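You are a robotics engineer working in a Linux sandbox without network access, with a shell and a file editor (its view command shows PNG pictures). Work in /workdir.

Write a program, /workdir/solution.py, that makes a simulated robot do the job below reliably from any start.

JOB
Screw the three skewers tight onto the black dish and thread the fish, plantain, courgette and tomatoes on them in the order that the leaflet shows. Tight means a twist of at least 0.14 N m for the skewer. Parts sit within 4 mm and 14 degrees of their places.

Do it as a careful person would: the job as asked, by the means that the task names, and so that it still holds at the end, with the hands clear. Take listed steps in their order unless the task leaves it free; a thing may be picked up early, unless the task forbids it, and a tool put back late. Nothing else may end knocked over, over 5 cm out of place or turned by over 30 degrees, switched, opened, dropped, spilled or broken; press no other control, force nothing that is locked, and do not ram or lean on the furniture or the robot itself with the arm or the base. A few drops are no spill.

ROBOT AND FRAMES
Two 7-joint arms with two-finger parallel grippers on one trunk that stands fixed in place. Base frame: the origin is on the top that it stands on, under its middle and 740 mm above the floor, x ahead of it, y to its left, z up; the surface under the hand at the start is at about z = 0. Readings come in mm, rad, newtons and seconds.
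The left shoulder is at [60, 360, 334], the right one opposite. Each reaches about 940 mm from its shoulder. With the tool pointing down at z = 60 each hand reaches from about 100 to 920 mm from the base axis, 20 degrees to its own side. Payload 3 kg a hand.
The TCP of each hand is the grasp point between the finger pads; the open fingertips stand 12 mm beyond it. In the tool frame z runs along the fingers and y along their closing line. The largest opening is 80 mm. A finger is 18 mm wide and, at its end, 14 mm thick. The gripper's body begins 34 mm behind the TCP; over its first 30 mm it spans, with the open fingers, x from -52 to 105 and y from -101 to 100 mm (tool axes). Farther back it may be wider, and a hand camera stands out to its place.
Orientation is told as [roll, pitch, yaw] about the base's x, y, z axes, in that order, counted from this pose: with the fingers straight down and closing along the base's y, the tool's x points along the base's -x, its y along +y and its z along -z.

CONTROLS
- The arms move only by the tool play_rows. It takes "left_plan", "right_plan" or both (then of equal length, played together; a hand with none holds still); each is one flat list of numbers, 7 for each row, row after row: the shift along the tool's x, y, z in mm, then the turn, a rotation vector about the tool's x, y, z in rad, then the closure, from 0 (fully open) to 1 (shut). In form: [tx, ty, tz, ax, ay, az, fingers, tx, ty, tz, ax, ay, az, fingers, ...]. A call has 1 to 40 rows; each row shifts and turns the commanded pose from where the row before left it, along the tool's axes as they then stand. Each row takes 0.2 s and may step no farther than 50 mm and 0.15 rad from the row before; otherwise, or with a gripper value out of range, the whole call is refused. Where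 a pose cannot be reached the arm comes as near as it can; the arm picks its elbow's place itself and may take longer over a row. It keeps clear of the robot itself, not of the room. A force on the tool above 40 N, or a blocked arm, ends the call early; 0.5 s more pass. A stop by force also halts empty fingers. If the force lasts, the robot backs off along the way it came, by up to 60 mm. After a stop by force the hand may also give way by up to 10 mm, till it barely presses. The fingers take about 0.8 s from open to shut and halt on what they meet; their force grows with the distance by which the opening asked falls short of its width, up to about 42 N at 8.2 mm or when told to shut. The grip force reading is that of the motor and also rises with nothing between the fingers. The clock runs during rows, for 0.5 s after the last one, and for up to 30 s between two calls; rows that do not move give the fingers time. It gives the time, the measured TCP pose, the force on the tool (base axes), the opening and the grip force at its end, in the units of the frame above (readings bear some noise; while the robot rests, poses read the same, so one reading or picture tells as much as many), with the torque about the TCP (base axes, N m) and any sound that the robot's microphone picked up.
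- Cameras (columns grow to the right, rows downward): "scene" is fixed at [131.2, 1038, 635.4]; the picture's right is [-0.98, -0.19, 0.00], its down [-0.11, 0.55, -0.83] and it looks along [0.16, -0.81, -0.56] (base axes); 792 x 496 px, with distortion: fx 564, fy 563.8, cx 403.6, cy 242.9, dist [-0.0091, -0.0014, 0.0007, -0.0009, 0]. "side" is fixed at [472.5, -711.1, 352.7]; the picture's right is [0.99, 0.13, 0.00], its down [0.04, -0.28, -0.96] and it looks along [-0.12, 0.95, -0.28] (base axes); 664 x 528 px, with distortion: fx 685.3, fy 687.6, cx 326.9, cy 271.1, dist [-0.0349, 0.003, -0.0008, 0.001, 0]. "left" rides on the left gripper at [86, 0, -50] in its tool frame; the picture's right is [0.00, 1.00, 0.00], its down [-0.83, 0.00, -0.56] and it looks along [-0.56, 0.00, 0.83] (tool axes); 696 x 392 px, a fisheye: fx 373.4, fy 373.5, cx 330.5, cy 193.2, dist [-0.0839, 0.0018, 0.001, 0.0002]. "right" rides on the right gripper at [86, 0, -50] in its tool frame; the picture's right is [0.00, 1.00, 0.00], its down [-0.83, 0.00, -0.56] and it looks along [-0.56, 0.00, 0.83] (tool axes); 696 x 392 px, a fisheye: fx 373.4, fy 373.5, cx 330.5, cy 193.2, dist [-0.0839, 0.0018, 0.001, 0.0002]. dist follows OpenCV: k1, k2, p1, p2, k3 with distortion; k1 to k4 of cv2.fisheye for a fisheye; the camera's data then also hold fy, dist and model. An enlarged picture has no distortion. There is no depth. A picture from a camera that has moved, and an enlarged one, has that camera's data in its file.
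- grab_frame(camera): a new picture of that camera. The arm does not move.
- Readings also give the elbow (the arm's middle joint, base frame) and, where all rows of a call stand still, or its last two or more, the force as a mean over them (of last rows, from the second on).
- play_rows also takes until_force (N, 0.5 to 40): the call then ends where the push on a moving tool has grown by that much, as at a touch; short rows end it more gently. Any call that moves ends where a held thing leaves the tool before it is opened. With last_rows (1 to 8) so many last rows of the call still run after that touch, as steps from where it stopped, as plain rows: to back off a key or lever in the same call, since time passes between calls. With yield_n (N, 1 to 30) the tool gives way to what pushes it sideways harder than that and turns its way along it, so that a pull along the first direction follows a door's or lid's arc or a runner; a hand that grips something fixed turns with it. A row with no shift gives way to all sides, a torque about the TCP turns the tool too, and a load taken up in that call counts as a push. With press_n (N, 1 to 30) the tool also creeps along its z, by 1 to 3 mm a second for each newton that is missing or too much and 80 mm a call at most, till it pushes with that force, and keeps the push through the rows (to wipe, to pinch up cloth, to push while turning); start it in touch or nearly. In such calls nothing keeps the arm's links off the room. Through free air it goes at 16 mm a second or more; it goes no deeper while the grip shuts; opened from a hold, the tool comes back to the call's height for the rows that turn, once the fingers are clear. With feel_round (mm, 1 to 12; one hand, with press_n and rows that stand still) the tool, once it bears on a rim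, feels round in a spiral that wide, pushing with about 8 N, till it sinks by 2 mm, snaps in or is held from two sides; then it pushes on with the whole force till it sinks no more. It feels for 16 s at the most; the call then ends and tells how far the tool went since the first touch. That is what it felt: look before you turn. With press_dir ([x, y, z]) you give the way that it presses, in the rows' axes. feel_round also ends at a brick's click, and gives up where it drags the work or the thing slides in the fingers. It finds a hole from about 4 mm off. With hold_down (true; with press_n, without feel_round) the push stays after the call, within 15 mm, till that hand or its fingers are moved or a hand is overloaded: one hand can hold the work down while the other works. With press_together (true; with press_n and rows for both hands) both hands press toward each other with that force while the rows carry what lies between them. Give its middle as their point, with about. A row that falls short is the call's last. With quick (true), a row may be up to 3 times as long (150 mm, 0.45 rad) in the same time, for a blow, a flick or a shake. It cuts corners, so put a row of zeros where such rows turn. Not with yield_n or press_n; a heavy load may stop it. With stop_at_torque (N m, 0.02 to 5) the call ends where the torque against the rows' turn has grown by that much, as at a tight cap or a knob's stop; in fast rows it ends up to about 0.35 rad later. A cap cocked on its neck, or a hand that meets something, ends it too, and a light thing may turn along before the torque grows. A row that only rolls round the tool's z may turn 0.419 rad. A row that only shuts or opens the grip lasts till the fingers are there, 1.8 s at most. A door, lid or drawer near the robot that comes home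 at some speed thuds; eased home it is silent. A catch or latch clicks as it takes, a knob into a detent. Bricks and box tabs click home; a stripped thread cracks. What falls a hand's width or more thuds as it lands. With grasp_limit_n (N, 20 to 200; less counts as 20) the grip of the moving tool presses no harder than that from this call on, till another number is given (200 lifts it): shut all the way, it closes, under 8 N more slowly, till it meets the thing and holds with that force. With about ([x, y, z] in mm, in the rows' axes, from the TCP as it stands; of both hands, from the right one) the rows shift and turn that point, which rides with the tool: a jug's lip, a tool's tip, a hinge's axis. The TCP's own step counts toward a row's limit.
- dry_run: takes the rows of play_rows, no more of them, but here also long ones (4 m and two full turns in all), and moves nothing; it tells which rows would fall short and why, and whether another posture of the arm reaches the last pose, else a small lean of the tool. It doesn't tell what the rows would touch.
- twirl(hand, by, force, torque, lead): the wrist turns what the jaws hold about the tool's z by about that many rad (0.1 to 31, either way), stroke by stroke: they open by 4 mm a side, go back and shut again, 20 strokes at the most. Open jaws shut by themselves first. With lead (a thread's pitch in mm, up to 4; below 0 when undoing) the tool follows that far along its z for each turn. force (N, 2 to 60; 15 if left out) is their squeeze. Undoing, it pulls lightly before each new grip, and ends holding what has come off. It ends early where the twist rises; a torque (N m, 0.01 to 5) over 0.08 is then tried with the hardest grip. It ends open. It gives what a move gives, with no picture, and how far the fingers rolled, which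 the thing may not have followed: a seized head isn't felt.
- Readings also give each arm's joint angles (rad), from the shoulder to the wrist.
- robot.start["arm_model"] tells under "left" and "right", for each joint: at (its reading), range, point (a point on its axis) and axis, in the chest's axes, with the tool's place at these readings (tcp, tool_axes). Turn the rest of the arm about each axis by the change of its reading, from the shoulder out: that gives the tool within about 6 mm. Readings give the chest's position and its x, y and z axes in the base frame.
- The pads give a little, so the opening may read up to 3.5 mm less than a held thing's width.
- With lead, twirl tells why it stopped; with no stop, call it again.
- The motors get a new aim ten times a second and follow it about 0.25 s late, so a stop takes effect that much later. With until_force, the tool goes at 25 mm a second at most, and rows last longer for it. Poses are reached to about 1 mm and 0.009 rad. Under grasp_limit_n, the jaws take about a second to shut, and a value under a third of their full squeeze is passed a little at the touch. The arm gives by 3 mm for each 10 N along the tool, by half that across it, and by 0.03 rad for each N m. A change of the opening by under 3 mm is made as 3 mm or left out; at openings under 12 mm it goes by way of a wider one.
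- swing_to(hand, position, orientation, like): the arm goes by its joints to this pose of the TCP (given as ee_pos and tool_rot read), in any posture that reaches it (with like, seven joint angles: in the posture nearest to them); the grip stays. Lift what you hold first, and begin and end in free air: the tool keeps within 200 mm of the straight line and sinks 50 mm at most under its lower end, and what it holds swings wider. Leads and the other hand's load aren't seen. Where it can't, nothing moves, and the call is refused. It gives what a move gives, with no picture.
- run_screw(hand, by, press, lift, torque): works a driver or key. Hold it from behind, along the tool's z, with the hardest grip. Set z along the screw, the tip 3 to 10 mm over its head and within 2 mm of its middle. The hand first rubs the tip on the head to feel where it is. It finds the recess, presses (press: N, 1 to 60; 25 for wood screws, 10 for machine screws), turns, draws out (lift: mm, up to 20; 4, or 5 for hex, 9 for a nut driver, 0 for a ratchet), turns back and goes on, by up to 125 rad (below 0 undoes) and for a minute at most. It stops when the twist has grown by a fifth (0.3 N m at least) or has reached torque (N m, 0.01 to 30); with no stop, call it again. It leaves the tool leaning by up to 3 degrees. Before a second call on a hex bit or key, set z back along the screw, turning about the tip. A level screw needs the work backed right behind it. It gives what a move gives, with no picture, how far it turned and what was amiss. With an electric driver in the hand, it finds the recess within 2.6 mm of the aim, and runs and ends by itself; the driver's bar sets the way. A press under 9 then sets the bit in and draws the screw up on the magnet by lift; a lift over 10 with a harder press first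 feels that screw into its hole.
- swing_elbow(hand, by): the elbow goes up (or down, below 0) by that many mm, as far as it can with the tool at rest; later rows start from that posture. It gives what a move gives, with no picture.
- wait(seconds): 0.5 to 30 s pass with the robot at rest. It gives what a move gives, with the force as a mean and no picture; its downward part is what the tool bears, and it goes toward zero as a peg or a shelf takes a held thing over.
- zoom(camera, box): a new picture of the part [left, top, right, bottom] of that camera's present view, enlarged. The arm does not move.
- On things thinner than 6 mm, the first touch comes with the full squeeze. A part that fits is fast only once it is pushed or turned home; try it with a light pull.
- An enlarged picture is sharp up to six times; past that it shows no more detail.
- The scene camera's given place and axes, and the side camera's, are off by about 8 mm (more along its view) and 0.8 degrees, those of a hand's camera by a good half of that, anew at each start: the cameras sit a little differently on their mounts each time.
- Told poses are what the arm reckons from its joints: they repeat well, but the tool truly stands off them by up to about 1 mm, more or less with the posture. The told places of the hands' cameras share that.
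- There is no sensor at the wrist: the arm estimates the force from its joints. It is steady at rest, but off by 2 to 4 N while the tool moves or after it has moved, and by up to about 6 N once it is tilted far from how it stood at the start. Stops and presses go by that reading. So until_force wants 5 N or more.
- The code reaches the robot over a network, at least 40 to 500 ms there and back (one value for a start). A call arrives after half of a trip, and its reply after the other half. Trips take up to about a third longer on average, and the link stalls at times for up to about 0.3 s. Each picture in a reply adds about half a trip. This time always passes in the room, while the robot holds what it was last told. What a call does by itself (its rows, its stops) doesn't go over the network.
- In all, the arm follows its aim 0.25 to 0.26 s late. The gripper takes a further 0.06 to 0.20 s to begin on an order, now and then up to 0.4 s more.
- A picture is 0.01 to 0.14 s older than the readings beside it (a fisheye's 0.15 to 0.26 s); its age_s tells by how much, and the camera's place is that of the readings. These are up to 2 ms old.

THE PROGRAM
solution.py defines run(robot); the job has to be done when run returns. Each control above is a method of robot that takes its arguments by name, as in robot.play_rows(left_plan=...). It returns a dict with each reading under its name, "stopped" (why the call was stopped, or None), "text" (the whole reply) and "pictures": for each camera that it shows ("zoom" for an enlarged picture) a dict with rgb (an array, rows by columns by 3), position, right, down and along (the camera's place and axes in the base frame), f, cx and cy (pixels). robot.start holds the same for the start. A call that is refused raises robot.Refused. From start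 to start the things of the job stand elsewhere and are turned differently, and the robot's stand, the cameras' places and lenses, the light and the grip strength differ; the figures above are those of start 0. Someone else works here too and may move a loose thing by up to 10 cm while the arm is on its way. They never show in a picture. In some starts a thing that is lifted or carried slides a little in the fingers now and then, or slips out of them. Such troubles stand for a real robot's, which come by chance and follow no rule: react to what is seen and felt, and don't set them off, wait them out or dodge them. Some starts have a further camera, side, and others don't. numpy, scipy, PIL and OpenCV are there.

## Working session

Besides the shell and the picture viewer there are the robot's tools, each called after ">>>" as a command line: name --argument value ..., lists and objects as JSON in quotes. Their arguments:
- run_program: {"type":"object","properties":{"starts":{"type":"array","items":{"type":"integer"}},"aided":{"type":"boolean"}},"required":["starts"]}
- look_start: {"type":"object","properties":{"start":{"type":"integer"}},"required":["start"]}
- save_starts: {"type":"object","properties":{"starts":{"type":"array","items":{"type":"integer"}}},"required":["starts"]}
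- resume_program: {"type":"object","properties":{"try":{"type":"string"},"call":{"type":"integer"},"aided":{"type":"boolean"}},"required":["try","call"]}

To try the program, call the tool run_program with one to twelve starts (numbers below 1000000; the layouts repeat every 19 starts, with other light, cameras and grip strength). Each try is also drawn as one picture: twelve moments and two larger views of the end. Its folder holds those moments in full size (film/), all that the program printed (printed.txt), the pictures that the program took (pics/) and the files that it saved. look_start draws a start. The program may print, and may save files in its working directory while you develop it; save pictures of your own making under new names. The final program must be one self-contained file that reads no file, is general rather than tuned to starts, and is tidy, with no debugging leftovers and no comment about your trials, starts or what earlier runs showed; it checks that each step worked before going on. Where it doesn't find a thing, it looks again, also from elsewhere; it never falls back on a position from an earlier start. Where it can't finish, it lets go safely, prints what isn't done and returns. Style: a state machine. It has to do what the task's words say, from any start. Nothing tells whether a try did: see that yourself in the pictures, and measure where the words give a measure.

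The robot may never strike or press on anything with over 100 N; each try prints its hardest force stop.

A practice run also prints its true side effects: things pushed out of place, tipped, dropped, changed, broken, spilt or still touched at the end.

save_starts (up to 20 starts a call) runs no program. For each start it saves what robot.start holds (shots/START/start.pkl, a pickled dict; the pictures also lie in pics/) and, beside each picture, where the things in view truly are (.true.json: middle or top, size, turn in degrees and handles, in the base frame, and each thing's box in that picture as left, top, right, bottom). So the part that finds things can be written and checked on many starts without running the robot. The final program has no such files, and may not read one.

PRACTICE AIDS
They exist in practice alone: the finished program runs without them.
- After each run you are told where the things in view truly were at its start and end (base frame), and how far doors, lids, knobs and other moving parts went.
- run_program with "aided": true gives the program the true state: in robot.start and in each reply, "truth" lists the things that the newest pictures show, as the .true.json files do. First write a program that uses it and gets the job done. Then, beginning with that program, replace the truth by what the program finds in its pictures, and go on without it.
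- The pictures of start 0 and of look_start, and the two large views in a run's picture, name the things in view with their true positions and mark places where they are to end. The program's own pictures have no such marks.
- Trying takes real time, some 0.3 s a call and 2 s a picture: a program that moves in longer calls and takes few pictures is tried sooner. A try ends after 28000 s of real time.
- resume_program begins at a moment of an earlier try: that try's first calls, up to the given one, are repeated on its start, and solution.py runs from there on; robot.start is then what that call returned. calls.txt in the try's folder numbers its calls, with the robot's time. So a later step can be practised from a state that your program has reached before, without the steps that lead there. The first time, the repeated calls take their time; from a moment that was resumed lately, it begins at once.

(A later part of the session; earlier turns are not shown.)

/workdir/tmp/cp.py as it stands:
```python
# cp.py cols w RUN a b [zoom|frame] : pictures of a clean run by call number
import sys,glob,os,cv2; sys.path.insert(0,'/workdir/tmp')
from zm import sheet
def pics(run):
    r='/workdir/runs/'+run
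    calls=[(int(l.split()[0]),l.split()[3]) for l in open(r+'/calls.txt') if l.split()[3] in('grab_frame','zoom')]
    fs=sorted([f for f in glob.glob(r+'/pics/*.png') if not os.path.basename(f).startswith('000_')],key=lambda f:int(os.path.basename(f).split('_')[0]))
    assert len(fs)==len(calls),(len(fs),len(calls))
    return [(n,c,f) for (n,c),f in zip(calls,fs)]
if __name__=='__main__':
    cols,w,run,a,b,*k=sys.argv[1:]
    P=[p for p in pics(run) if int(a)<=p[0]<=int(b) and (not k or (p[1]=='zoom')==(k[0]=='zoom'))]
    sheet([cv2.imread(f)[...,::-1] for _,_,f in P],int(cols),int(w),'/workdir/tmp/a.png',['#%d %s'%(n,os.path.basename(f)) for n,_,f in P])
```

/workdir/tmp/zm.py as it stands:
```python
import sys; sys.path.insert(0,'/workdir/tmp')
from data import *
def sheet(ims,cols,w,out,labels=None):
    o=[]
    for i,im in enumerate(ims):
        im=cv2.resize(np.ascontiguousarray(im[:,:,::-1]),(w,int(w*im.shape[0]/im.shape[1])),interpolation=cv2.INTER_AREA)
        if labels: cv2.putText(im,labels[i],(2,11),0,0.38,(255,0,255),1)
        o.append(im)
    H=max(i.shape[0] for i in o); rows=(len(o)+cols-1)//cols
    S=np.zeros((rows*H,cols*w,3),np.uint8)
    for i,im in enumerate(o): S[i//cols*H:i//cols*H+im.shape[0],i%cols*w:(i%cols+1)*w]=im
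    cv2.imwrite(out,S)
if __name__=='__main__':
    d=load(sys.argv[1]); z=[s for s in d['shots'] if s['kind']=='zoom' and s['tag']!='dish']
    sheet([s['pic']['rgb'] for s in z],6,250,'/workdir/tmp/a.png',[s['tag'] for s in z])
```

>>> run_program --starts '[188,189,190,191,192]' --aided false

```text
start 188: the program ran to its end; ended at 1644 s after 997 calls; force stops 0; side effects: none; picture: runs/088_start188/film.png
truly, at the start (base frame, mm): skewer dish middle [335.0, -212.0, 15.0], turned -90.0 degrees; plantain slice middle [161.0, 11.0, 23.0], turned -147.0 degrees; fish chunk middle [126.0, 170.0, 25.0], turned 149.0 degrees; courgette slice middle [473.0, -622.0, 9.0], turned 63.0 degrees; cherry tomato middle [177.0, -204.0, 14.0], turned 134.0 degrees; courgette slice middle [400.0, -631.0, 9.0], turned 146.0 degrees; cherry tomato middle [238.0, -244.0, 14.0], turned 176.0 degrees; plantain slice middle [378.0, 96.0, 18.0], turned -88.0 degrees; fish chunk middle [443.0, -97.0, 13.0], turned -110.0 degrees; fish chunk middle [260.0, 223.0, 19.0], turned 152.0 degrees; courgette slice middle [154.0, -569.0, 16.0], turned 99.0 degrees; cherry tomato middle [516.0, -206.0, 14.0], turned -72.0 degrees; plantain slice middle [439.0, -169.0, 11.0], turned -63.0 degrees; skewer middle [213.0, -538.0, 85.0], turned -89.0 degrees; skewer middle [288.0, -537.0, 85.0], turned -89.0 degrees; skewer middle [363.0, -537.0, 85.0], turned -89.0 degrees
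truly, at the end (base frame, mm): skewer dish middle [336.0, -211.0, 15.0], turned -91.0 degrees; plantain slice middle [335.0, -274.0, 117.0], turned 125.0 degrees; fish chunk middle [337.0, -198.0, 115.0], turned -91.0 degrees; courgette slice middle [335.0, -273.0, 70.0], turned -146.0 degrees; cherry tomato middle [338.0, -124.0, 113.0], turned 141.0 degrees; courgette slice middle [337.0, -199.0, 45.0], turned -152.0 degrees; cherry tomato middle [335.0, -273.0, 92.0], turned -176.0 degrees; plantain slice middle [337.0, -198.0, 92.0], turned 122.0 degrees; fish chunk middle [335.0, -273.0, 49.0], turned -93.0 degrees; fish chunk middle [338.0, -123.0, 70.0], turned -84.0 degrees; courgette slice middle [339.0, -123.0, 91.0], turned -139.0 degrees; cherry tomato middle [336.0, -199.0, 67.0], turned -58.0 degrees; plantain slice middle [339.0, -124.0, 47.0], turned 59.0 degrees; skewer middle [335.0, -274.0, 91.0], turned -46.0 degrees; skewer middle [338.0, -124.0, 91.0], turned 0.0 degrees; skewer middle [337.0, -199.0, 91.0], turned -14.0 degrees
carry: stopped (right hand): the held thing left the tool; the commanded pose is now the measured one
inspect: the skewer is not on its post
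carry: stopped (right hand): the held thing left the tool; the commanded pose is now the measured one
inspect: the plantain is not on its post

start 189: the program ran to its end; ended at 1602 s after 934 calls; force stops 0; side effects: none; picture: runs/088_start189/film.png
truly, at the start (base frame, mm): skewer dish middle [325.0, 82.0, 15.0], turned 2.0 degrees; plantain slice middle [251.0, 294.0, 18.0], turned -81.0 degrees; fish chunk middle [194.0, 347.0, 13.0], turned -104.0 degrees; courgette slice middle [193.0, -63.0, 9.0], turned -37.0 degrees; cherry tomato middle [198.0, -207.0, 14.0], turned 11.0 degrees; courgette slice middle [354.0, -37.0, 21.0], turned 127.0 degrees; cherry tomato middle [592.0, -169.0, 14.0], turned -63.0 degrees; plantain slice middle [306.0, 218.0, 11.0], turned 145.0 degrees; fish chunk middle [268.0, 437.0, 25.0], turned 110.0 degrees; fish chunk middle [494.0, 287.0, 17.0], turned -3.0 degrees; courgette slice middle [413.0, -333.0, 9.0], turned 1.0 degrees; cherry tomato middle [508.0, -306.0, 14.0], turned 58.0 degrees; plantain slice middle [337.0, 501.0, 23.0], turned 102.0 degrees; skewer middle [341.0, -212.0, 85.0], turned -89.0 degrees; skewer middle [416.0, -210.0, 85.0], turned -89.0 degrees; skewer middle [491.0, -209.0, 85.0], turned -89.0 degrees
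truly, at the end (base frame, mm): skewer dish middle [327.0, 83.0, 15.0], turned 1.0 degrees; plantain slice middle [390.0, 84.0, 117.0], turned -145.0 degrees; fish chunk middle [240.0, 82.0, 70.0], turned -1.0 degrees; courgette slice middle [390.0, 84.0, 70.0], turned -11.0 degrees; cherry tomato middle [314.0, 83.0, 67.0], turned -78.0 degrees; courgette slice middle [239.0, 80.0, 91.0], turned 141.0 degrees; cherry tomato middle [240.0, 81.0, 113.0], turned -6.0 degrees; plantain slice middle [239.0, 81.0, 47.0], turned 144.0 degrees; fish chunk middle [389.0, 83.0, 49.0], turned 4.0 degrees; fish chunk middle [315.0, 82.0, 115.0], turned -178.0 degrees; courgette slice middle [315.0, 83.0, 45.0], turned 64.0 degrees; cherry tomato middle [390.0, 84.0, 92.0], turned 106.0 degrees; plantain slice middle [315.0, 82.0, 92.0], turned 74.0 degrees; skewer middle [390.0, 84.0, 91.0], turned -75.0 degrees; skewer middle [315.0, 83.0, 91.0], turned -60.0 degrees; skewer middle [240.0, 81.0, 91.0], turned -41.0 degrees
carry: the fish has slipped out of the fingers
inspect: the fish is not on its post

start 190: the program ran to its end; ended at 1371 s after 793 calls; force stops 0; side effects: none; picture: runs/088_start190/film.png
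truly, at the start (base frame, mm): skewer dish middle [351.0, 189.0, 15.0], turned -87.0 degrees; plantain slice middle [210.0, 182.0, 11.0], turned -19.0 degrees; fish chunk middle [332.0, 566.0, 25.0], turned -36.0 degrees; courgette slice middle [547.0, -141.0, 9.0], turned 56.0 degrees; cherry tomato middle [177.0, -16.0, 14.0], turned -35.0 degrees; courgette slice middle [250.0, -138.0, 9.0], turned 88.0 degrees; cherry tomato middle [476.0, 126.0, 14.0], turned -15.0 degrees; plantain slice middle [180.0, 246.0, 11.0], turned 16.0 degrees; fish chunk middle [225.0, 442.0, 25.0], turned -53.0 degrees; fish chunk middle [210.0, 583.0, 25.0], turned -78.0 degrees; courgette slice middle [516.0, 60.0, 9.0], turned 60.0 degrees; cherry tomato middle [455.0, 185.0, 14.0], turned 117.0 degrees; plantain slice middle [388.0, 398.0, 23.0], turned -11.0 degrees; skewer middle [322.0, -184.0, 85.0], turned -85.0 degrees; skewer middle [396.0, -178.0, 85.0], turned -85.0 degrees; skewer middle [471.0, -172.0, 85.0], turned -85.0 degrees
truly, at the end (base frame, mm): skewer dish middle [352.0, 189.0, 15.0], turned -88.0 degrees; plantain slice middle [352.0, 201.0, 92.0], turned -15.0 degrees; fish chunk middle [355.0, 127.0, 49.0], turned -98.0 degrees; courgette slice middle [351.0, 201.0, 45.0], turned 106.0 degrees; cherry tomato middle [348.0, 276.0, 113.0], turned 54.0 degrees; courgette slice middle [354.0, 126.0, 70.0], turned 44.0 degrees; cherry tomato middle [354.0, 125.0, 92.0], turned -20.0 degrees; plantain slice middle [354.0, 127.0, 117.0], turned -15.0 degrees; fish chunk middle [351.0, 202.0, 115.0], turned -89.0 degrees; fish chunk middle [348.0, 276.0, 70.0], turned -87.0 degrees; courgette slice middle [349.0, 277.0, 91.0], turned -10.0 degrees; cherry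 tomato middle [351.0, 202.0, 67.0], turned 50.0 degrees; plantain slice middle [349.0, 276.0, 47.0], turned -88.0 degrees; skewer middle [351.0, 201.0, 91.0], turned -54.0 degrees; skewer middle [348.0, 276.0, 91.0], turned 66.0 degrees; skewer middle [355.0, 126.0, 91.0], turned -55.0 degrees

start 191: the program ran to its end; ended at 1453 s after 788 calls; force stops 0; side effects: none; picture: runs/088_start191/film.png
truly, at the start (base frame, mm): skewer dish middle [260.0, -7.0, 15.0], turned 157.0 degrees; plantain slice middle [484.0, 221.0, 23.0], turned 71.0 degrees; fish chunk middle [184.0, 207.0, 13.0], turned -98.0 degrees; courgette slice middle [525.0, -290.0, 9.0], turned -115.0 degrees; cherry tomato middle [247.0, -211.0, 26.0], turned -142.0 degrees; courgette slice middle [509.0, 3.0, 9.0], turned -76.0 degrees; cherry tomato middle [442.0, -146.0, 15.0], turned -174.0 degrees; plantain slice middle [224.0, 368.0, 18.0], turned 147.0 degrees; fish chunk middle [385.0, 330.0, 25.0], turned -97.0 degrees; fish chunk middle [443.0, 79.0, 13.0], turned -16.0 degrees; courgette slice middle [395.0, -429.0, 9.0], turned 52.0 degrees; cherry tomato middle [467.0, -435.0, 14.0], turned 138.0 degrees; plantain slice middle [262.0, 180.0, 20.0], turned -42.0 degrees; skewer middle [279.0, -331.0, 85.0], turned -92.0 degrees; skewer middle [354.0, -333.0, 85.0], turned -92.0 degrees; skewer middle [429.0, -336.0, 85.0], turned -92.0 degrees
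truly, at the end (base frame, mm): skewer dish middle [258.0, -8.0, 15.0], turned 157.0 degrees; plantain slice middle [270.0, -13.0, 92.0], turned 12.0 degrees; fish chunk middle [339.0, -42.0, 70.0], turned 154.0 degrees; courgette slice middle [200.0, 16.0, 70.0], turned -29.0 degrees; cherry tomato middle [269.0, -13.0, 67.0], turned -144.0 degrees; courgette slice middle [270.0, -13.0, 45.0], turned -54.0 degrees; cherry tomato middle [201.0, 16.0, 92.0], turned 173.0 degrees; plantain slice middle [200.0, 15.0, 117.0], turned 157.0 degrees; fish chunk middle [270.0, -13.0, 115.0], turned 157.0 degrees; fish chunk middle [200.0, 16.0, 49.0], turned 151.0 degrees; courgette slice middle [340.0, -42.0, 91.0], turned 96.0 degrees; cherry tomato middle [338.0, -42.0, 113.0], turned -177.0 degrees; plantain slice middle [339.0, -42.0, 47.0], turned -138.0 degrees; skewer middle [200.0, 16.0, 91.0], turned 38.0 degrees; skewer middle [339.0, -42.0, 91.0], turned -40.0 degrees; skewer middle [270.0, -13.0, 91.0], turned -50.0 degrees

start 192: the program ran to its end; ended at 2176 s after 1058 calls; force stops 0; side effects: none; picture: runs/088_start192/film.png
truly, at the start (base frame, mm): skewer dish middle [355.0, -92.0, 15.0], turned -89.0 degrees; plantain slice middle [459.0, 296.0, 11.0], turned 58.0 degrees; fish chunk middle [329.0, 205.0, 25.0], turned -153.0 degrees; courgette slice middle [427.0, -544.0, 9.0], turned 116.0 degrees; cherry tomato middle [487.0, -375.0, 26.0], turned 80.0 degrees; courgette slice middle [186.0, -401.0, 9.0], turned -113.0 degrees; cherry tomato middle [498.0, -488.0, 14.0], turned -172.0 degrees; plantain slice middle [526.0, -137.0, 11.0], turned 52.0 degrees; fish chunk middle [481.0, 37.0, 17.0], turned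 20.0 degrees; fish chunk middle [456.0, -81.0, 13.0], turned 154.0 degrees; courgette slice middle [227.0, -103.0, 9.0], turned 160.0 degrees; cherry tomato middle [503.0, -230.0, 14.0], turned 117.0 degrees; plantain slice middle [228.0, -18.0, 11.0], turned -52.0 degrees; skewer middle [285.0, -455.0, 85.0], turned -99.0 degrees; skewer middle [359.0, -467.0, 85.0], turned -99.0 degrees; skewer middle [433.0, -479.0, 85.0], turned -99.0 degrees
truly, at the end (base frame, mm): skewer dish middle [361.0, -86.0, 15.0], turned -89.0 degrees; plantain slice middle [362.0, -147.0, 117.0], turned 56.0 degrees; fish chunk middle [361.0, -73.0, 115.0], turned -90.0 degrees; courgette slice middle [363.0, -148.0, 70.0], turned -126.0 degrees; cherry tomato middle [359.0, 3.0, 113.0], turned 132.0 degrees; courgette slice middle [358.0, 2.0, 91.0], turned 39.0 degrees; cherry tomato middle [361.0, -73.0, 67.0], turned -111.0 degrees; plantain slice middle [359.0, 1.0, 47.0], turned -17.0 degrees; fish chunk middle [358.0, 1.0, 70.0], turned -92.0 degrees; fish chunk middle [363.0, -148.0, 49.0], turned -91.0 degrees; courgette slice middle [361.0, -74.0, 45.0], turned -169.0 degrees; cherry tomato middle [362.0, -148.0, 92.0], turned 138.0 degrees; plantain slice middle [361.0, -73.0, 92.0], turned -87.0 degrees; skewer middle [362.0, -148.0, 91.0], turned -68.0 degrees; skewer middle [359.0, 2.0, 91.0], turned -23.0 degrees; skewer middle [361.0, -73.0, 91.0], turned -24.0 degrees
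```

```bash
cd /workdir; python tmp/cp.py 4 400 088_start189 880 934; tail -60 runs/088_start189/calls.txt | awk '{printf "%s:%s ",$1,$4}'
```

```text
875:grab_frame 876:play_rows 877:wait 878:grab_frame 879:play_rows 880:play_rows 881:play_rows 882:play_rows 883:play_rows 884:play_rows 885:play_rows 886:wait 887:grab_frame 888:zoom 889:play_rows 890:swing_to 891:wait 892:grab_frame 893:zoom 894:swing_to 895:wait 896:grab_frame 897:zoom 898:play_rows 899:swing_to 900:dry_run 901:play_rows 902:wait 903:grab_frame 904:play_rows 905:play_rows 906:play_rows 907:play_rows 908:play_rows 909:play_rows 910:play_rows 911:play_rows 912:play_rows 913:swing_to 914:dry_run 915:wait 916:grab_frame 917:play_rows 918:wait 919:grab_frame 920:play_rows 921:play_rows 922:play_rows 923:play_rows 924:play_rows 925:play_rows 926:play_rows 927:wait 928:grab_frame 929:zoom 930:swing_to 931:wait 932:grab_frame 933:zoom 934:swing_to 
```

View /workdir/tmp/a.png

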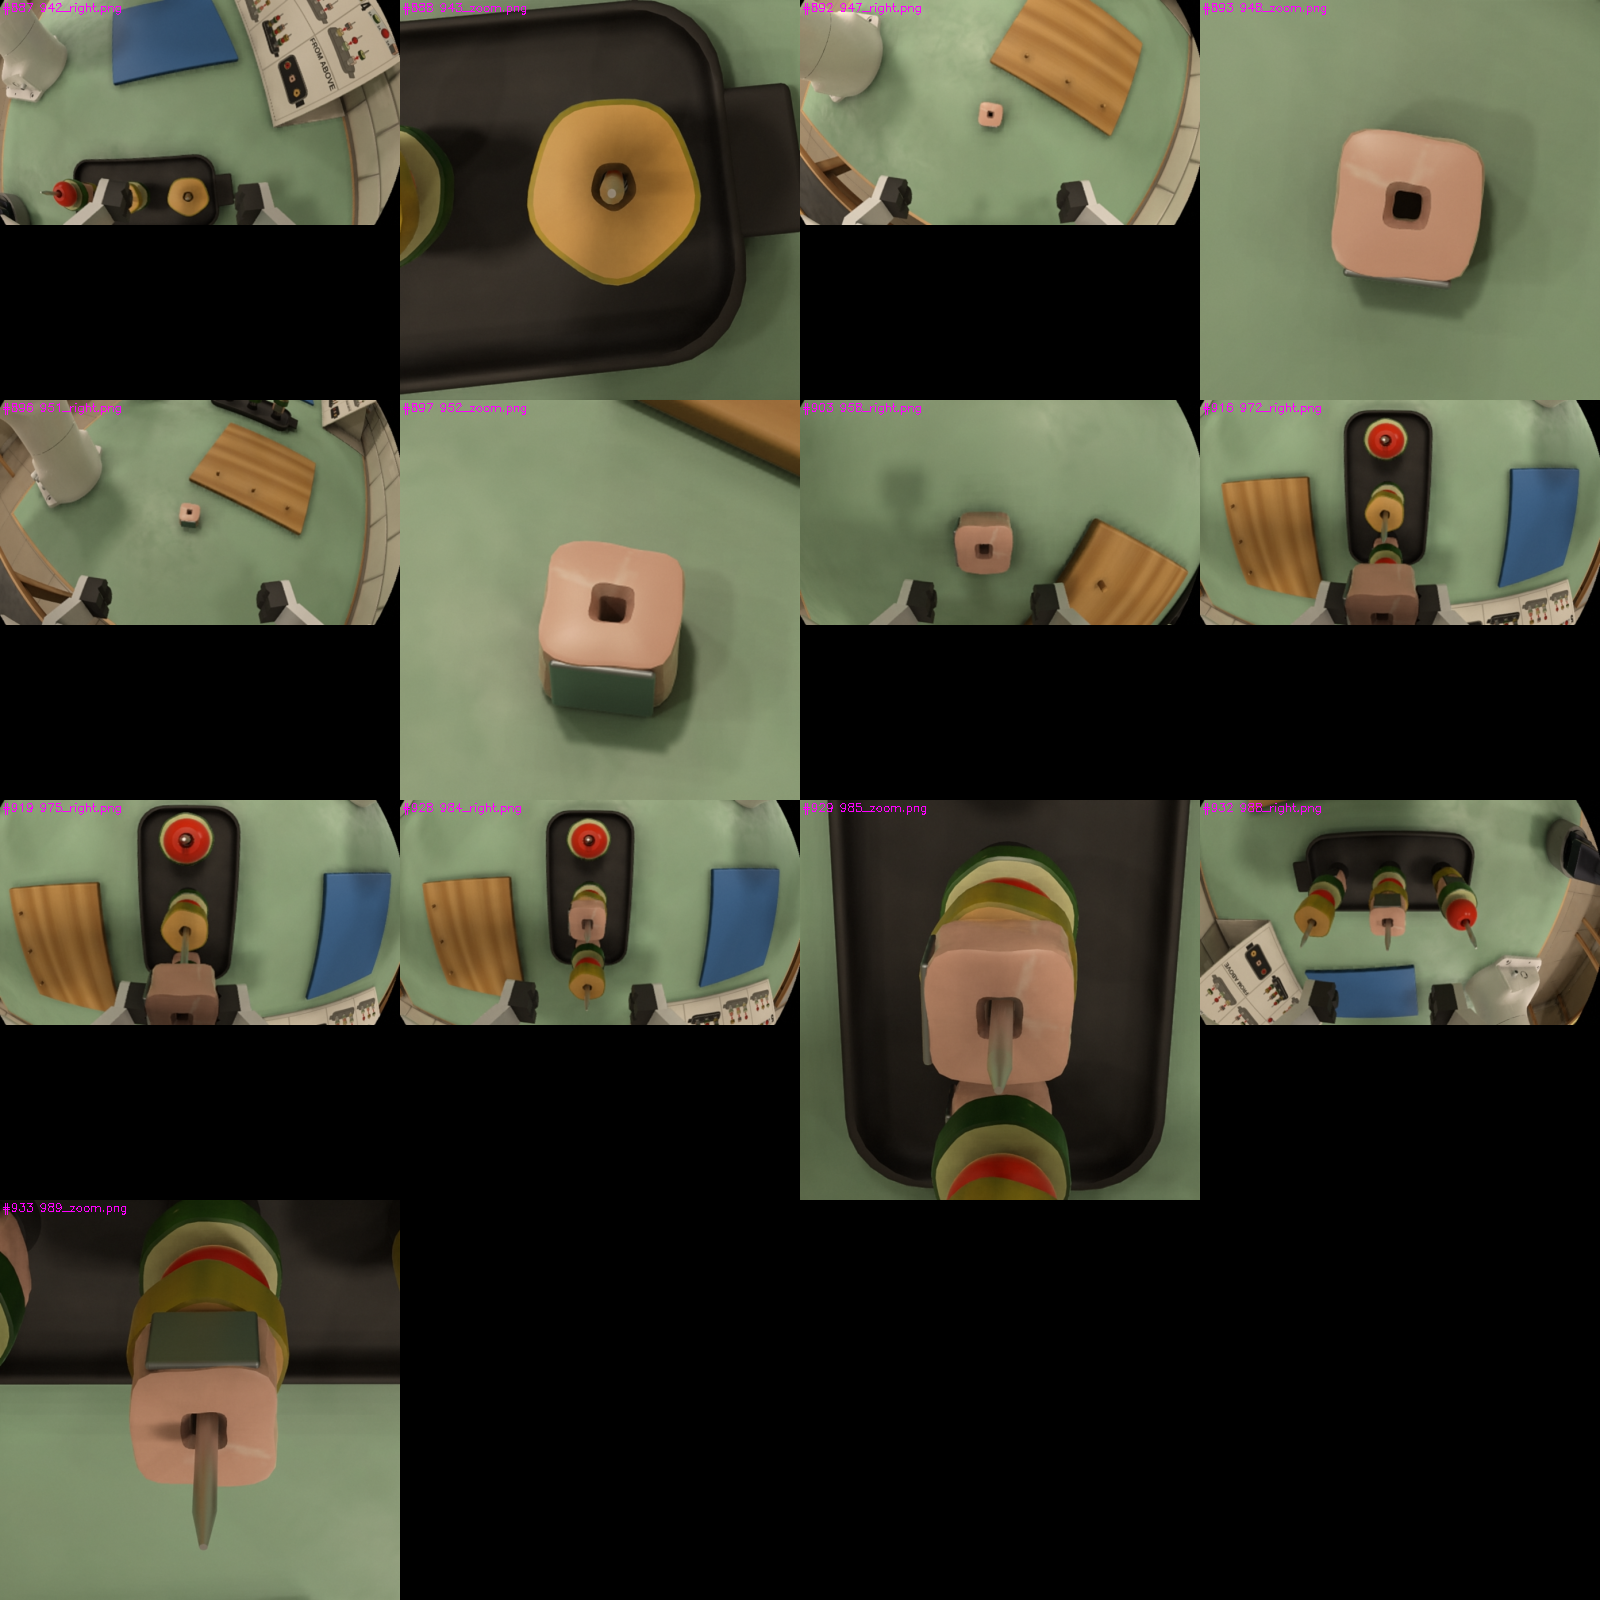

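View /workdir/runs/088_start189/film.png

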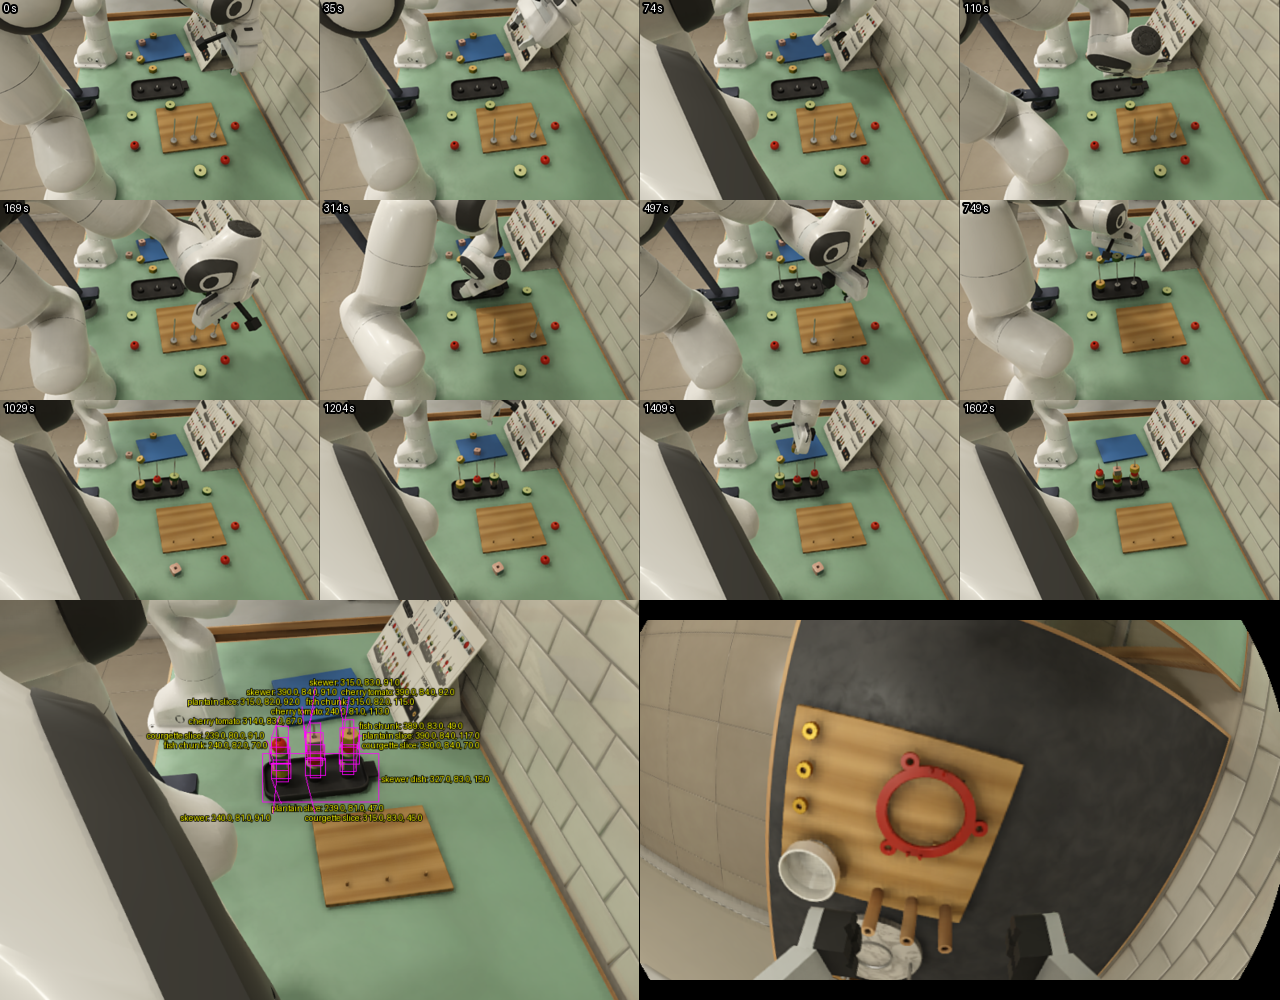

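>>> run_program --starts '[193,194,195,196,197]' --aided false

```text
start 193: the program ran to its end; ended at 1536 s after 939 calls; force stops 0; side effects: none; picture: runs/089_start193/film.png
truly, at the start (base frame, mm): skewer dish middle [233.0, -106.0, 15.0], turned -89.0 degrees; plantain slice middle [370.0, 160.0, 23.0], turned -148.0 degrees; fish chunk middle [491.0, 10.0, 13.0], turned 55.0 degrees; courgette slice middle [431.0, -182.0, 15.0], turned 179.0 degrees; cherry tomato middle [194.0, -394.0, 14.0], turned -76.0 degrees; courgette slice middle [449.0, -75.0, 9.0], turned -37.0 degrees; cherry tomato middle [522.0, -468.0, 14.0], turned 45.0 degrees; plantain slice middle [316.0, 300.0, 11.0], turned -52.0 degrees; fish chunk middle [180.0, 57.0, 17.0], turned 175.0 degrees; fish chunk middle [145.0, 223.0, 13.0], turned 128.0 degrees; courgette slice middle [575.0, -293.0, 16.0], turned -169.0 degrees; cherry tomato middle [522.0, -142.0, 14.0], turned -86.0 degrees; plantain slice middle [225.0, 317.0, 11.0], turned -115.0 degrees; skewer middle [374.0, -384.0, 85.0], turned -84.0 degrees; skewer middle [449.0, -376.0, 85.0], turned -84.0 degrees; skewer middle [524.0, -368.0, 85.0], turned -84.0 degrees
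truly, at the end (base frame, mm): skewer dish middle [233.0, -103.0, 15.0], turned -91.0 degrees; plantain slice middle [234.0, -16.0, 47.0], turned -160.0 degrees; fish chunk middle [233.0, -165.0, 49.0], turned -92.0 degrees; courgette slice middle [232.0, -166.0, 70.0], turned -105.0 degrees; cherry tomato middle [234.0, -16.0, 113.0], turned 86.0 degrees; courgette slice middle [232.0, -90.0, 45.0], turned -42.0 degrees; cherry tomato middle [232.0, -166.0, 92.0], turned -59.0 degrees; plantain slice middle [233.0, -91.0, 92.0], turned 53.0 degrees; fish chunk middle [234.0, -15.0, 70.0], turned 85.0 degrees; fish chunk middle [232.0, -91.0, 115.0], turned -90.0 degrees; courgette slice middle [234.0, -15.0, 91.0], turned 23.0 degrees; cherry tomato middle [233.0, -91.0, 67.0], turned -58.0 degrees; plantain slice middle [232.0, -166.0, 117.0], turned -90.0 degrees; skewer middle [232.0, -166.0, 91.0], turned -37.0 degrees; skewer middle [234.0, -16.0, 91.0], turned -10.0 degrees; skewer middle [233.0, -91.0, 91.0], turned -10.0 degrees

start 194: the program ran to its end; ended at 1661 s after 876 calls; force stops 0; side effects: none; picture: runs/089_start194/film.png
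truly, at the start (base frame, mm): skewer dish middle [191.0, 86.0, 15.0], turned -3.0 degrees; plantain slice middle [206.0, 261.0, 11.0], turned -108.0 degrees; fish chunk middle [321.0, 277.0, 25.0], turned -85.0 degrees; courgette slice middle [273.0, -341.0, 9.0], turned 156.0 degrees; cherry tomato middle [192.0, -48.0, 14.0], turned 111.0 degrees; courgette slice middle [404.0, -11.0, 9.0], turned 3.0 degrees; cherry tomato middle [408.0, -198.0, 26.0], turned -86.0 degrees; plantain slice middle [406.0, 186.0, 11.0], turned 122.0 degrees; fish chunk middle [425.0, 430.0, 25.0], turned 82.0 degrees; fish chunk middle [502.0, 139.0, 13.0], turned -41.0 degrees; courgette slice middle [463.0, 68.0, 9.0], turned -133.0 degrees; cherry tomato middle [397.0, 74.0, 14.0], turned 87.0 degrees; plantain slice middle [320.0, 508.0, 11.0], turned -162.0 degrees; skewer middle [368.0, -241.0, 85.0], turned -99.0 degrees; skewer middle [442.0, -253.0, 85.0], turned -99.0 degrees; skewer middle [516.0, -266.0, 85.0], turned -99.0 degrees
truly, at the end (base frame, mm): skewer dish middle [192.0, 82.0, 15.0], turned -3.0 degrees; plantain slice middle [105.0, 86.0, 47.0], turned -147.0 degrees; fish chunk middle [179.0, 83.0, 115.0], turned -4.0 degrees; courgette slice middle [105.0, 86.0, 91.0], turned -125.0 degrees; cherry tomato middle [181.0, 84.0, 67.0], turned 131.0 degrees; courgette slice middle [180.0, 83.0, 45.0], turned 7.0 degrees; cherry tomato middle [105.0, 86.0, 113.0], turned -55.0 degrees; plantain slice middle [181.0, 83.0, 92.0], turned 69.0 degrees; fish chunk middle [105.0, 86.0, 70.0], turned -3.0 degrees; fish chunk middle [255.0, 80.0, 49.0], turned -7.0 degrees; courgette slice middle [256.0, 79.0, 70.0], turned -169.0 degrees; cherry tomato middle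 [254.0, 79.0, 92.0], turned 87.0 degrees; plantain slice middle [255.0, 80.0, 117.0], turned 141.0 degrees; skewer middle [180.0, 83.0, 91.0], turned -57.0 degrees; skewer middle [255.0, 80.0, 91.0], turned -61.0 degrees; skewer middle [105.0, 86.0, 91.0], turned -28.0 degrees
pick: stopped in row 4 (right hand): the held thing left the tool; the commanded pose is now the measured one
inspect: the skewer is not on its post

start 195: the program ran to its end; ended at 1365 s after 778 calls; force stops 0; side effects: none; picture: runs/089_start195/film.png
truly, at the start (base frame, mm): skewer dish middle [355.0, -88.0, 15.0], turned -90.0 degrees; plantain slice middle [472.0, -51.0, 11.0], turned 41.0 degrees; fish chunk middle [351.0, 92.0, 25.0], turned -95.0 degrees; courgette slice middle [367.0, -531.0, 9.0], turned -162.0 degrees; cherry tomato middle [293.0, -543.0, 14.0], turned -179.0 degrees; courgette slice middle [527.0, -394.0, 9.0], turned 77.0 degrees; cherry tomato middle [230.0, -99.0, 14.0], turned 108.0 degrees; plantain slice middle [418.0, 186.0, 23.0], turned -83.0 degrees; fish chunk middle [208.0, 12.0, 13.0], turned -125.0 degrees; fish chunk middle [184.0, 196.0, 13.0], turned -36.0 degrees; courgette slice middle [344.0, -362.0, 21.0], turned 139.0 degrees; cherry tomato middle [461.0, -129.0, 14.0], turned 134.0 degrees; plantain slice middle [435.0, 308.0, 11.0], turned 174.0 degrees; skewer middle [269.0, -424.0, 85.0], turned -88.0 degrees; skewer middle [344.0, -422.0, 85.0], turned -88.0 degrees; skewer middle [419.0, -420.0, 85.0], turned -88.0 degrees
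truly, at the end (base frame, mm): skewer dish middle [357.0, -85.0, 15.0], turned -90.0 degrees; plantain slice middle [357.0, 2.0, 47.0], turned 54.0 degrees; fish chunk middle [357.0, -148.0, 49.0], turned -97.0 degrees; courgette slice middle [356.0, -72.0, 45.0], turned -89.0 degrees; cherry tomato middle [357.0, 2.0, 113.0], turned -89.0 degrees; courgette slice middle [357.0, -148.0, 70.0], turned 104.0 degrees; cherry tomato middle [357.0, -72.0, 67.0], turned 89.0 degrees; plantain slice middle [357.0, -72.0, 92.0], turned -91.0 degrees; fish chunk middle [357.0, 2.0, 70.0], turned -89.0 degrees; fish chunk middle [356.0, -72.0, 115.0], turned -92.0 degrees; courgette slice middle [358.0, 2.0, 91.0], turned -178.0 degrees; cherry tomato middle [357.0, -147.0, 92.0], turned 126.0 degrees; plantain slice middle [356.0, -148.0, 117.0], turned -165.0 degrees; skewer middle [357.0, -148.0, 91.0], turned -76.0 degrees; skewer middle [357.0, 2.0, 91.0], turned -30.0 degrees; skewer middle [357.0, -73.0, 91.0], turned -32.0 degrees

start 196: the program ran to its end; ended at 1521 s after 771 calls; force stops 0; side effects: none; picture: runs/089_start196/film.png
truly, at the start (base frame, mm): skewer dish middle [278.0, -83.0, 15.0], turned 177.0 degrees; plantain slice middle [417.0, 225.0, 23.0], turned -132.0 degrees; fish chunk middle [468.0, 39.0, 25.0], turned -69.0 degrees; courgette slice middle [519.0, -301.0, 9.0], turned 133.0 degrees; cherry tomato middle [233.0, -215.0, 14.0], turned 10.0 degrees; courgette slice middle [440.0, -214.0, 9.0], turned 68.0 degrees; cherry tomato middle [386.0, -516.0, 14.0], turned 58.0 degrees; plantain slice middle [527.0, -83.0, 11.0], turned 78.0 degrees; fish chunk middle [197.0, 50.0, 13.0], turned 9.0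 degrees; fish chunk middle [188.0, 225.0, 13.0], turned -12.0 degrees; courgette slice middle [218.0, -485.0, 15.0], turned 12.0 degrees; cherry tomato middle [381.0, -370.0, 26.0], turned 104.0 degrees; plantain slice middle [203.0, 157.0, 11.0], turned 32.0 degrees; skewer middle [280.0, -445.0, 85.0], turned -90.0 degrees; skewer middle [355.0, -445.0, 85.0], turned -90.0 degrees; skewer middle [430.0, -445.0, 85.0], turned -90.0 degrees
truly, at the end (base frame, mm): skewer dish middle [278.0, -84.0, 15.0], turned 177.0 degrees; plantain slice middle [215.0, -81.0, 117.0], turned 105.0 degrees; fish chunk middle [216.0, -81.0, 49.0], turned -177.0 degrees; courgette slice middle [215.0, -81.0, 70.0], turned 175.0 degrees; cherry tomato middle [365.0, -89.0, 113.0], turned 49.0 degrees; courgette slice middle [291.0, -86.0, 45.0], turned 115.0 degrees; cherry tomato middle [290.0, -85.0, 67.0], turned -167.0 degrees; plantain slice middle [366.0, -89.0, 47.0], turned 177.0 degrees; fish chunk middle [366.0, -90.0, 70.0], turned 179.0 degrees; fish chunk middle [290.0, -85.0, 115.0], turned 168.0 degrees; courgette slice middle [365.0, -89.0, 91.0], turned -31.0 degrees; cherry tomato middle [216.0, -81.0, 92.0], turned 163.0 degrees; plantain slice middle [290.0, -86.0, 92.0], turned 32.0 degrees; skewer middle [216.0, -81.0, 91.0], turned -5.0 degrees; skewer middle [365.0, -90.0, 91.0], turned -36.0 degrees; skewer middle [290.0, -85.0, 91.0], turned -20.0 degrees

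start 197: the program ran to its end; ended at 1340 s after 800 calls; force stops 0; side effects: none; picture: runs/089_start197/film.png
truly, at the start (base frame, mm): skewer dish middle [314.0, -216.0, 15.0], turned -87.0 degrees; plantain slice middle [185.0, -299.0, 11.0], turned 158.0 degrees; fish chunk middle [437.0, -156.0, 13.0], turned -111.0 degrees; courgette slice middle [526.0, -420.0, 9.0], turned -44.0 degrees; cherry tomato middle [513.0, -560.0, 14.0], turned 45.0 degrees; courgette slice middle [491.0, -331.0, 9.0], turned -87.0 degrees; cherry tomato middle [185.0, -528.0, 14.0], turned -178.0 degrees; plantain slice middle [452.0, -236.0, 11.0], turned 176.0 degrees; fish chunk middle [153.0, -55.0, 18.0], turned -108.0 degrees; fish chunk middle [155.0, 75.0, 25.0], turned -68.0 degrees; courgette slice middle [289.0, -608.0, 9.0], turned -128.0 degrees; cherry tomato middle [511.0, -172.0, 14.0], turned -128.0 degrees; plantain slice middle [454.0, 202.0, 11.0], turned 126.0 degrees; skewer middle [280.0, -545.0, 85.0], turned -90.0 degrees; skewer middle [355.0, -545.0, 85.0], turned -90.0 degrees; skewer middle [430.0, -545.0, 85.0], turned -90.0 degrees
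truly, at the end (base frame, mm): skewer dish middle [315.0, -216.0, 15.0], turned -88.0 degrees; plantain slice middle [318.0, -279.0, 117.0], turned -159.0 degrees; fish chunk middle [317.0, -279.0, 49.0], turned -90.0 degrees; courgette slice middle [316.0, -205.0, 45.0], turned 130.0 degrees; cherry tomato middle [318.0, -278.0, 92.0], turned -126.0 degrees; courgette slice middle [318.0, -279.0, 70.0], turned 177.0 degrees; cherry tomato middle [313.0, -129.0, 113.0], turned -99.0 degrees; plantain slice middle [312.0, -129.0, 47.0], turned -162.0 degrees; fish chunk middle [315.0, -204.0, 115.0], turned -90.0 degrees; fish chunk middle [312.0, -130.0, 70.0], turned -96.0 degrees; courgette slice middle [313.0, -129.0, 91.0], turned 8.0 degrees; cherry tomato middle [316.0, -203.0, 67.0], turned -39.0 degrees; plantain slice middle [315.0, -203.0, 92.0], turned -84.0 degrees; skewer middle [318.0, -279.0, 91.0], turned -58.0 degrees; skewer middle [312.0, -129.0, 91.0], turned -10.0 degrees; skewer middle [315.0, -204.0, 91.0], turned -27.0 degrees
```

```bash
cd /workdir; python tmp/cp.py 5 320 089_start193 820 939
```

```text
(no output)
```

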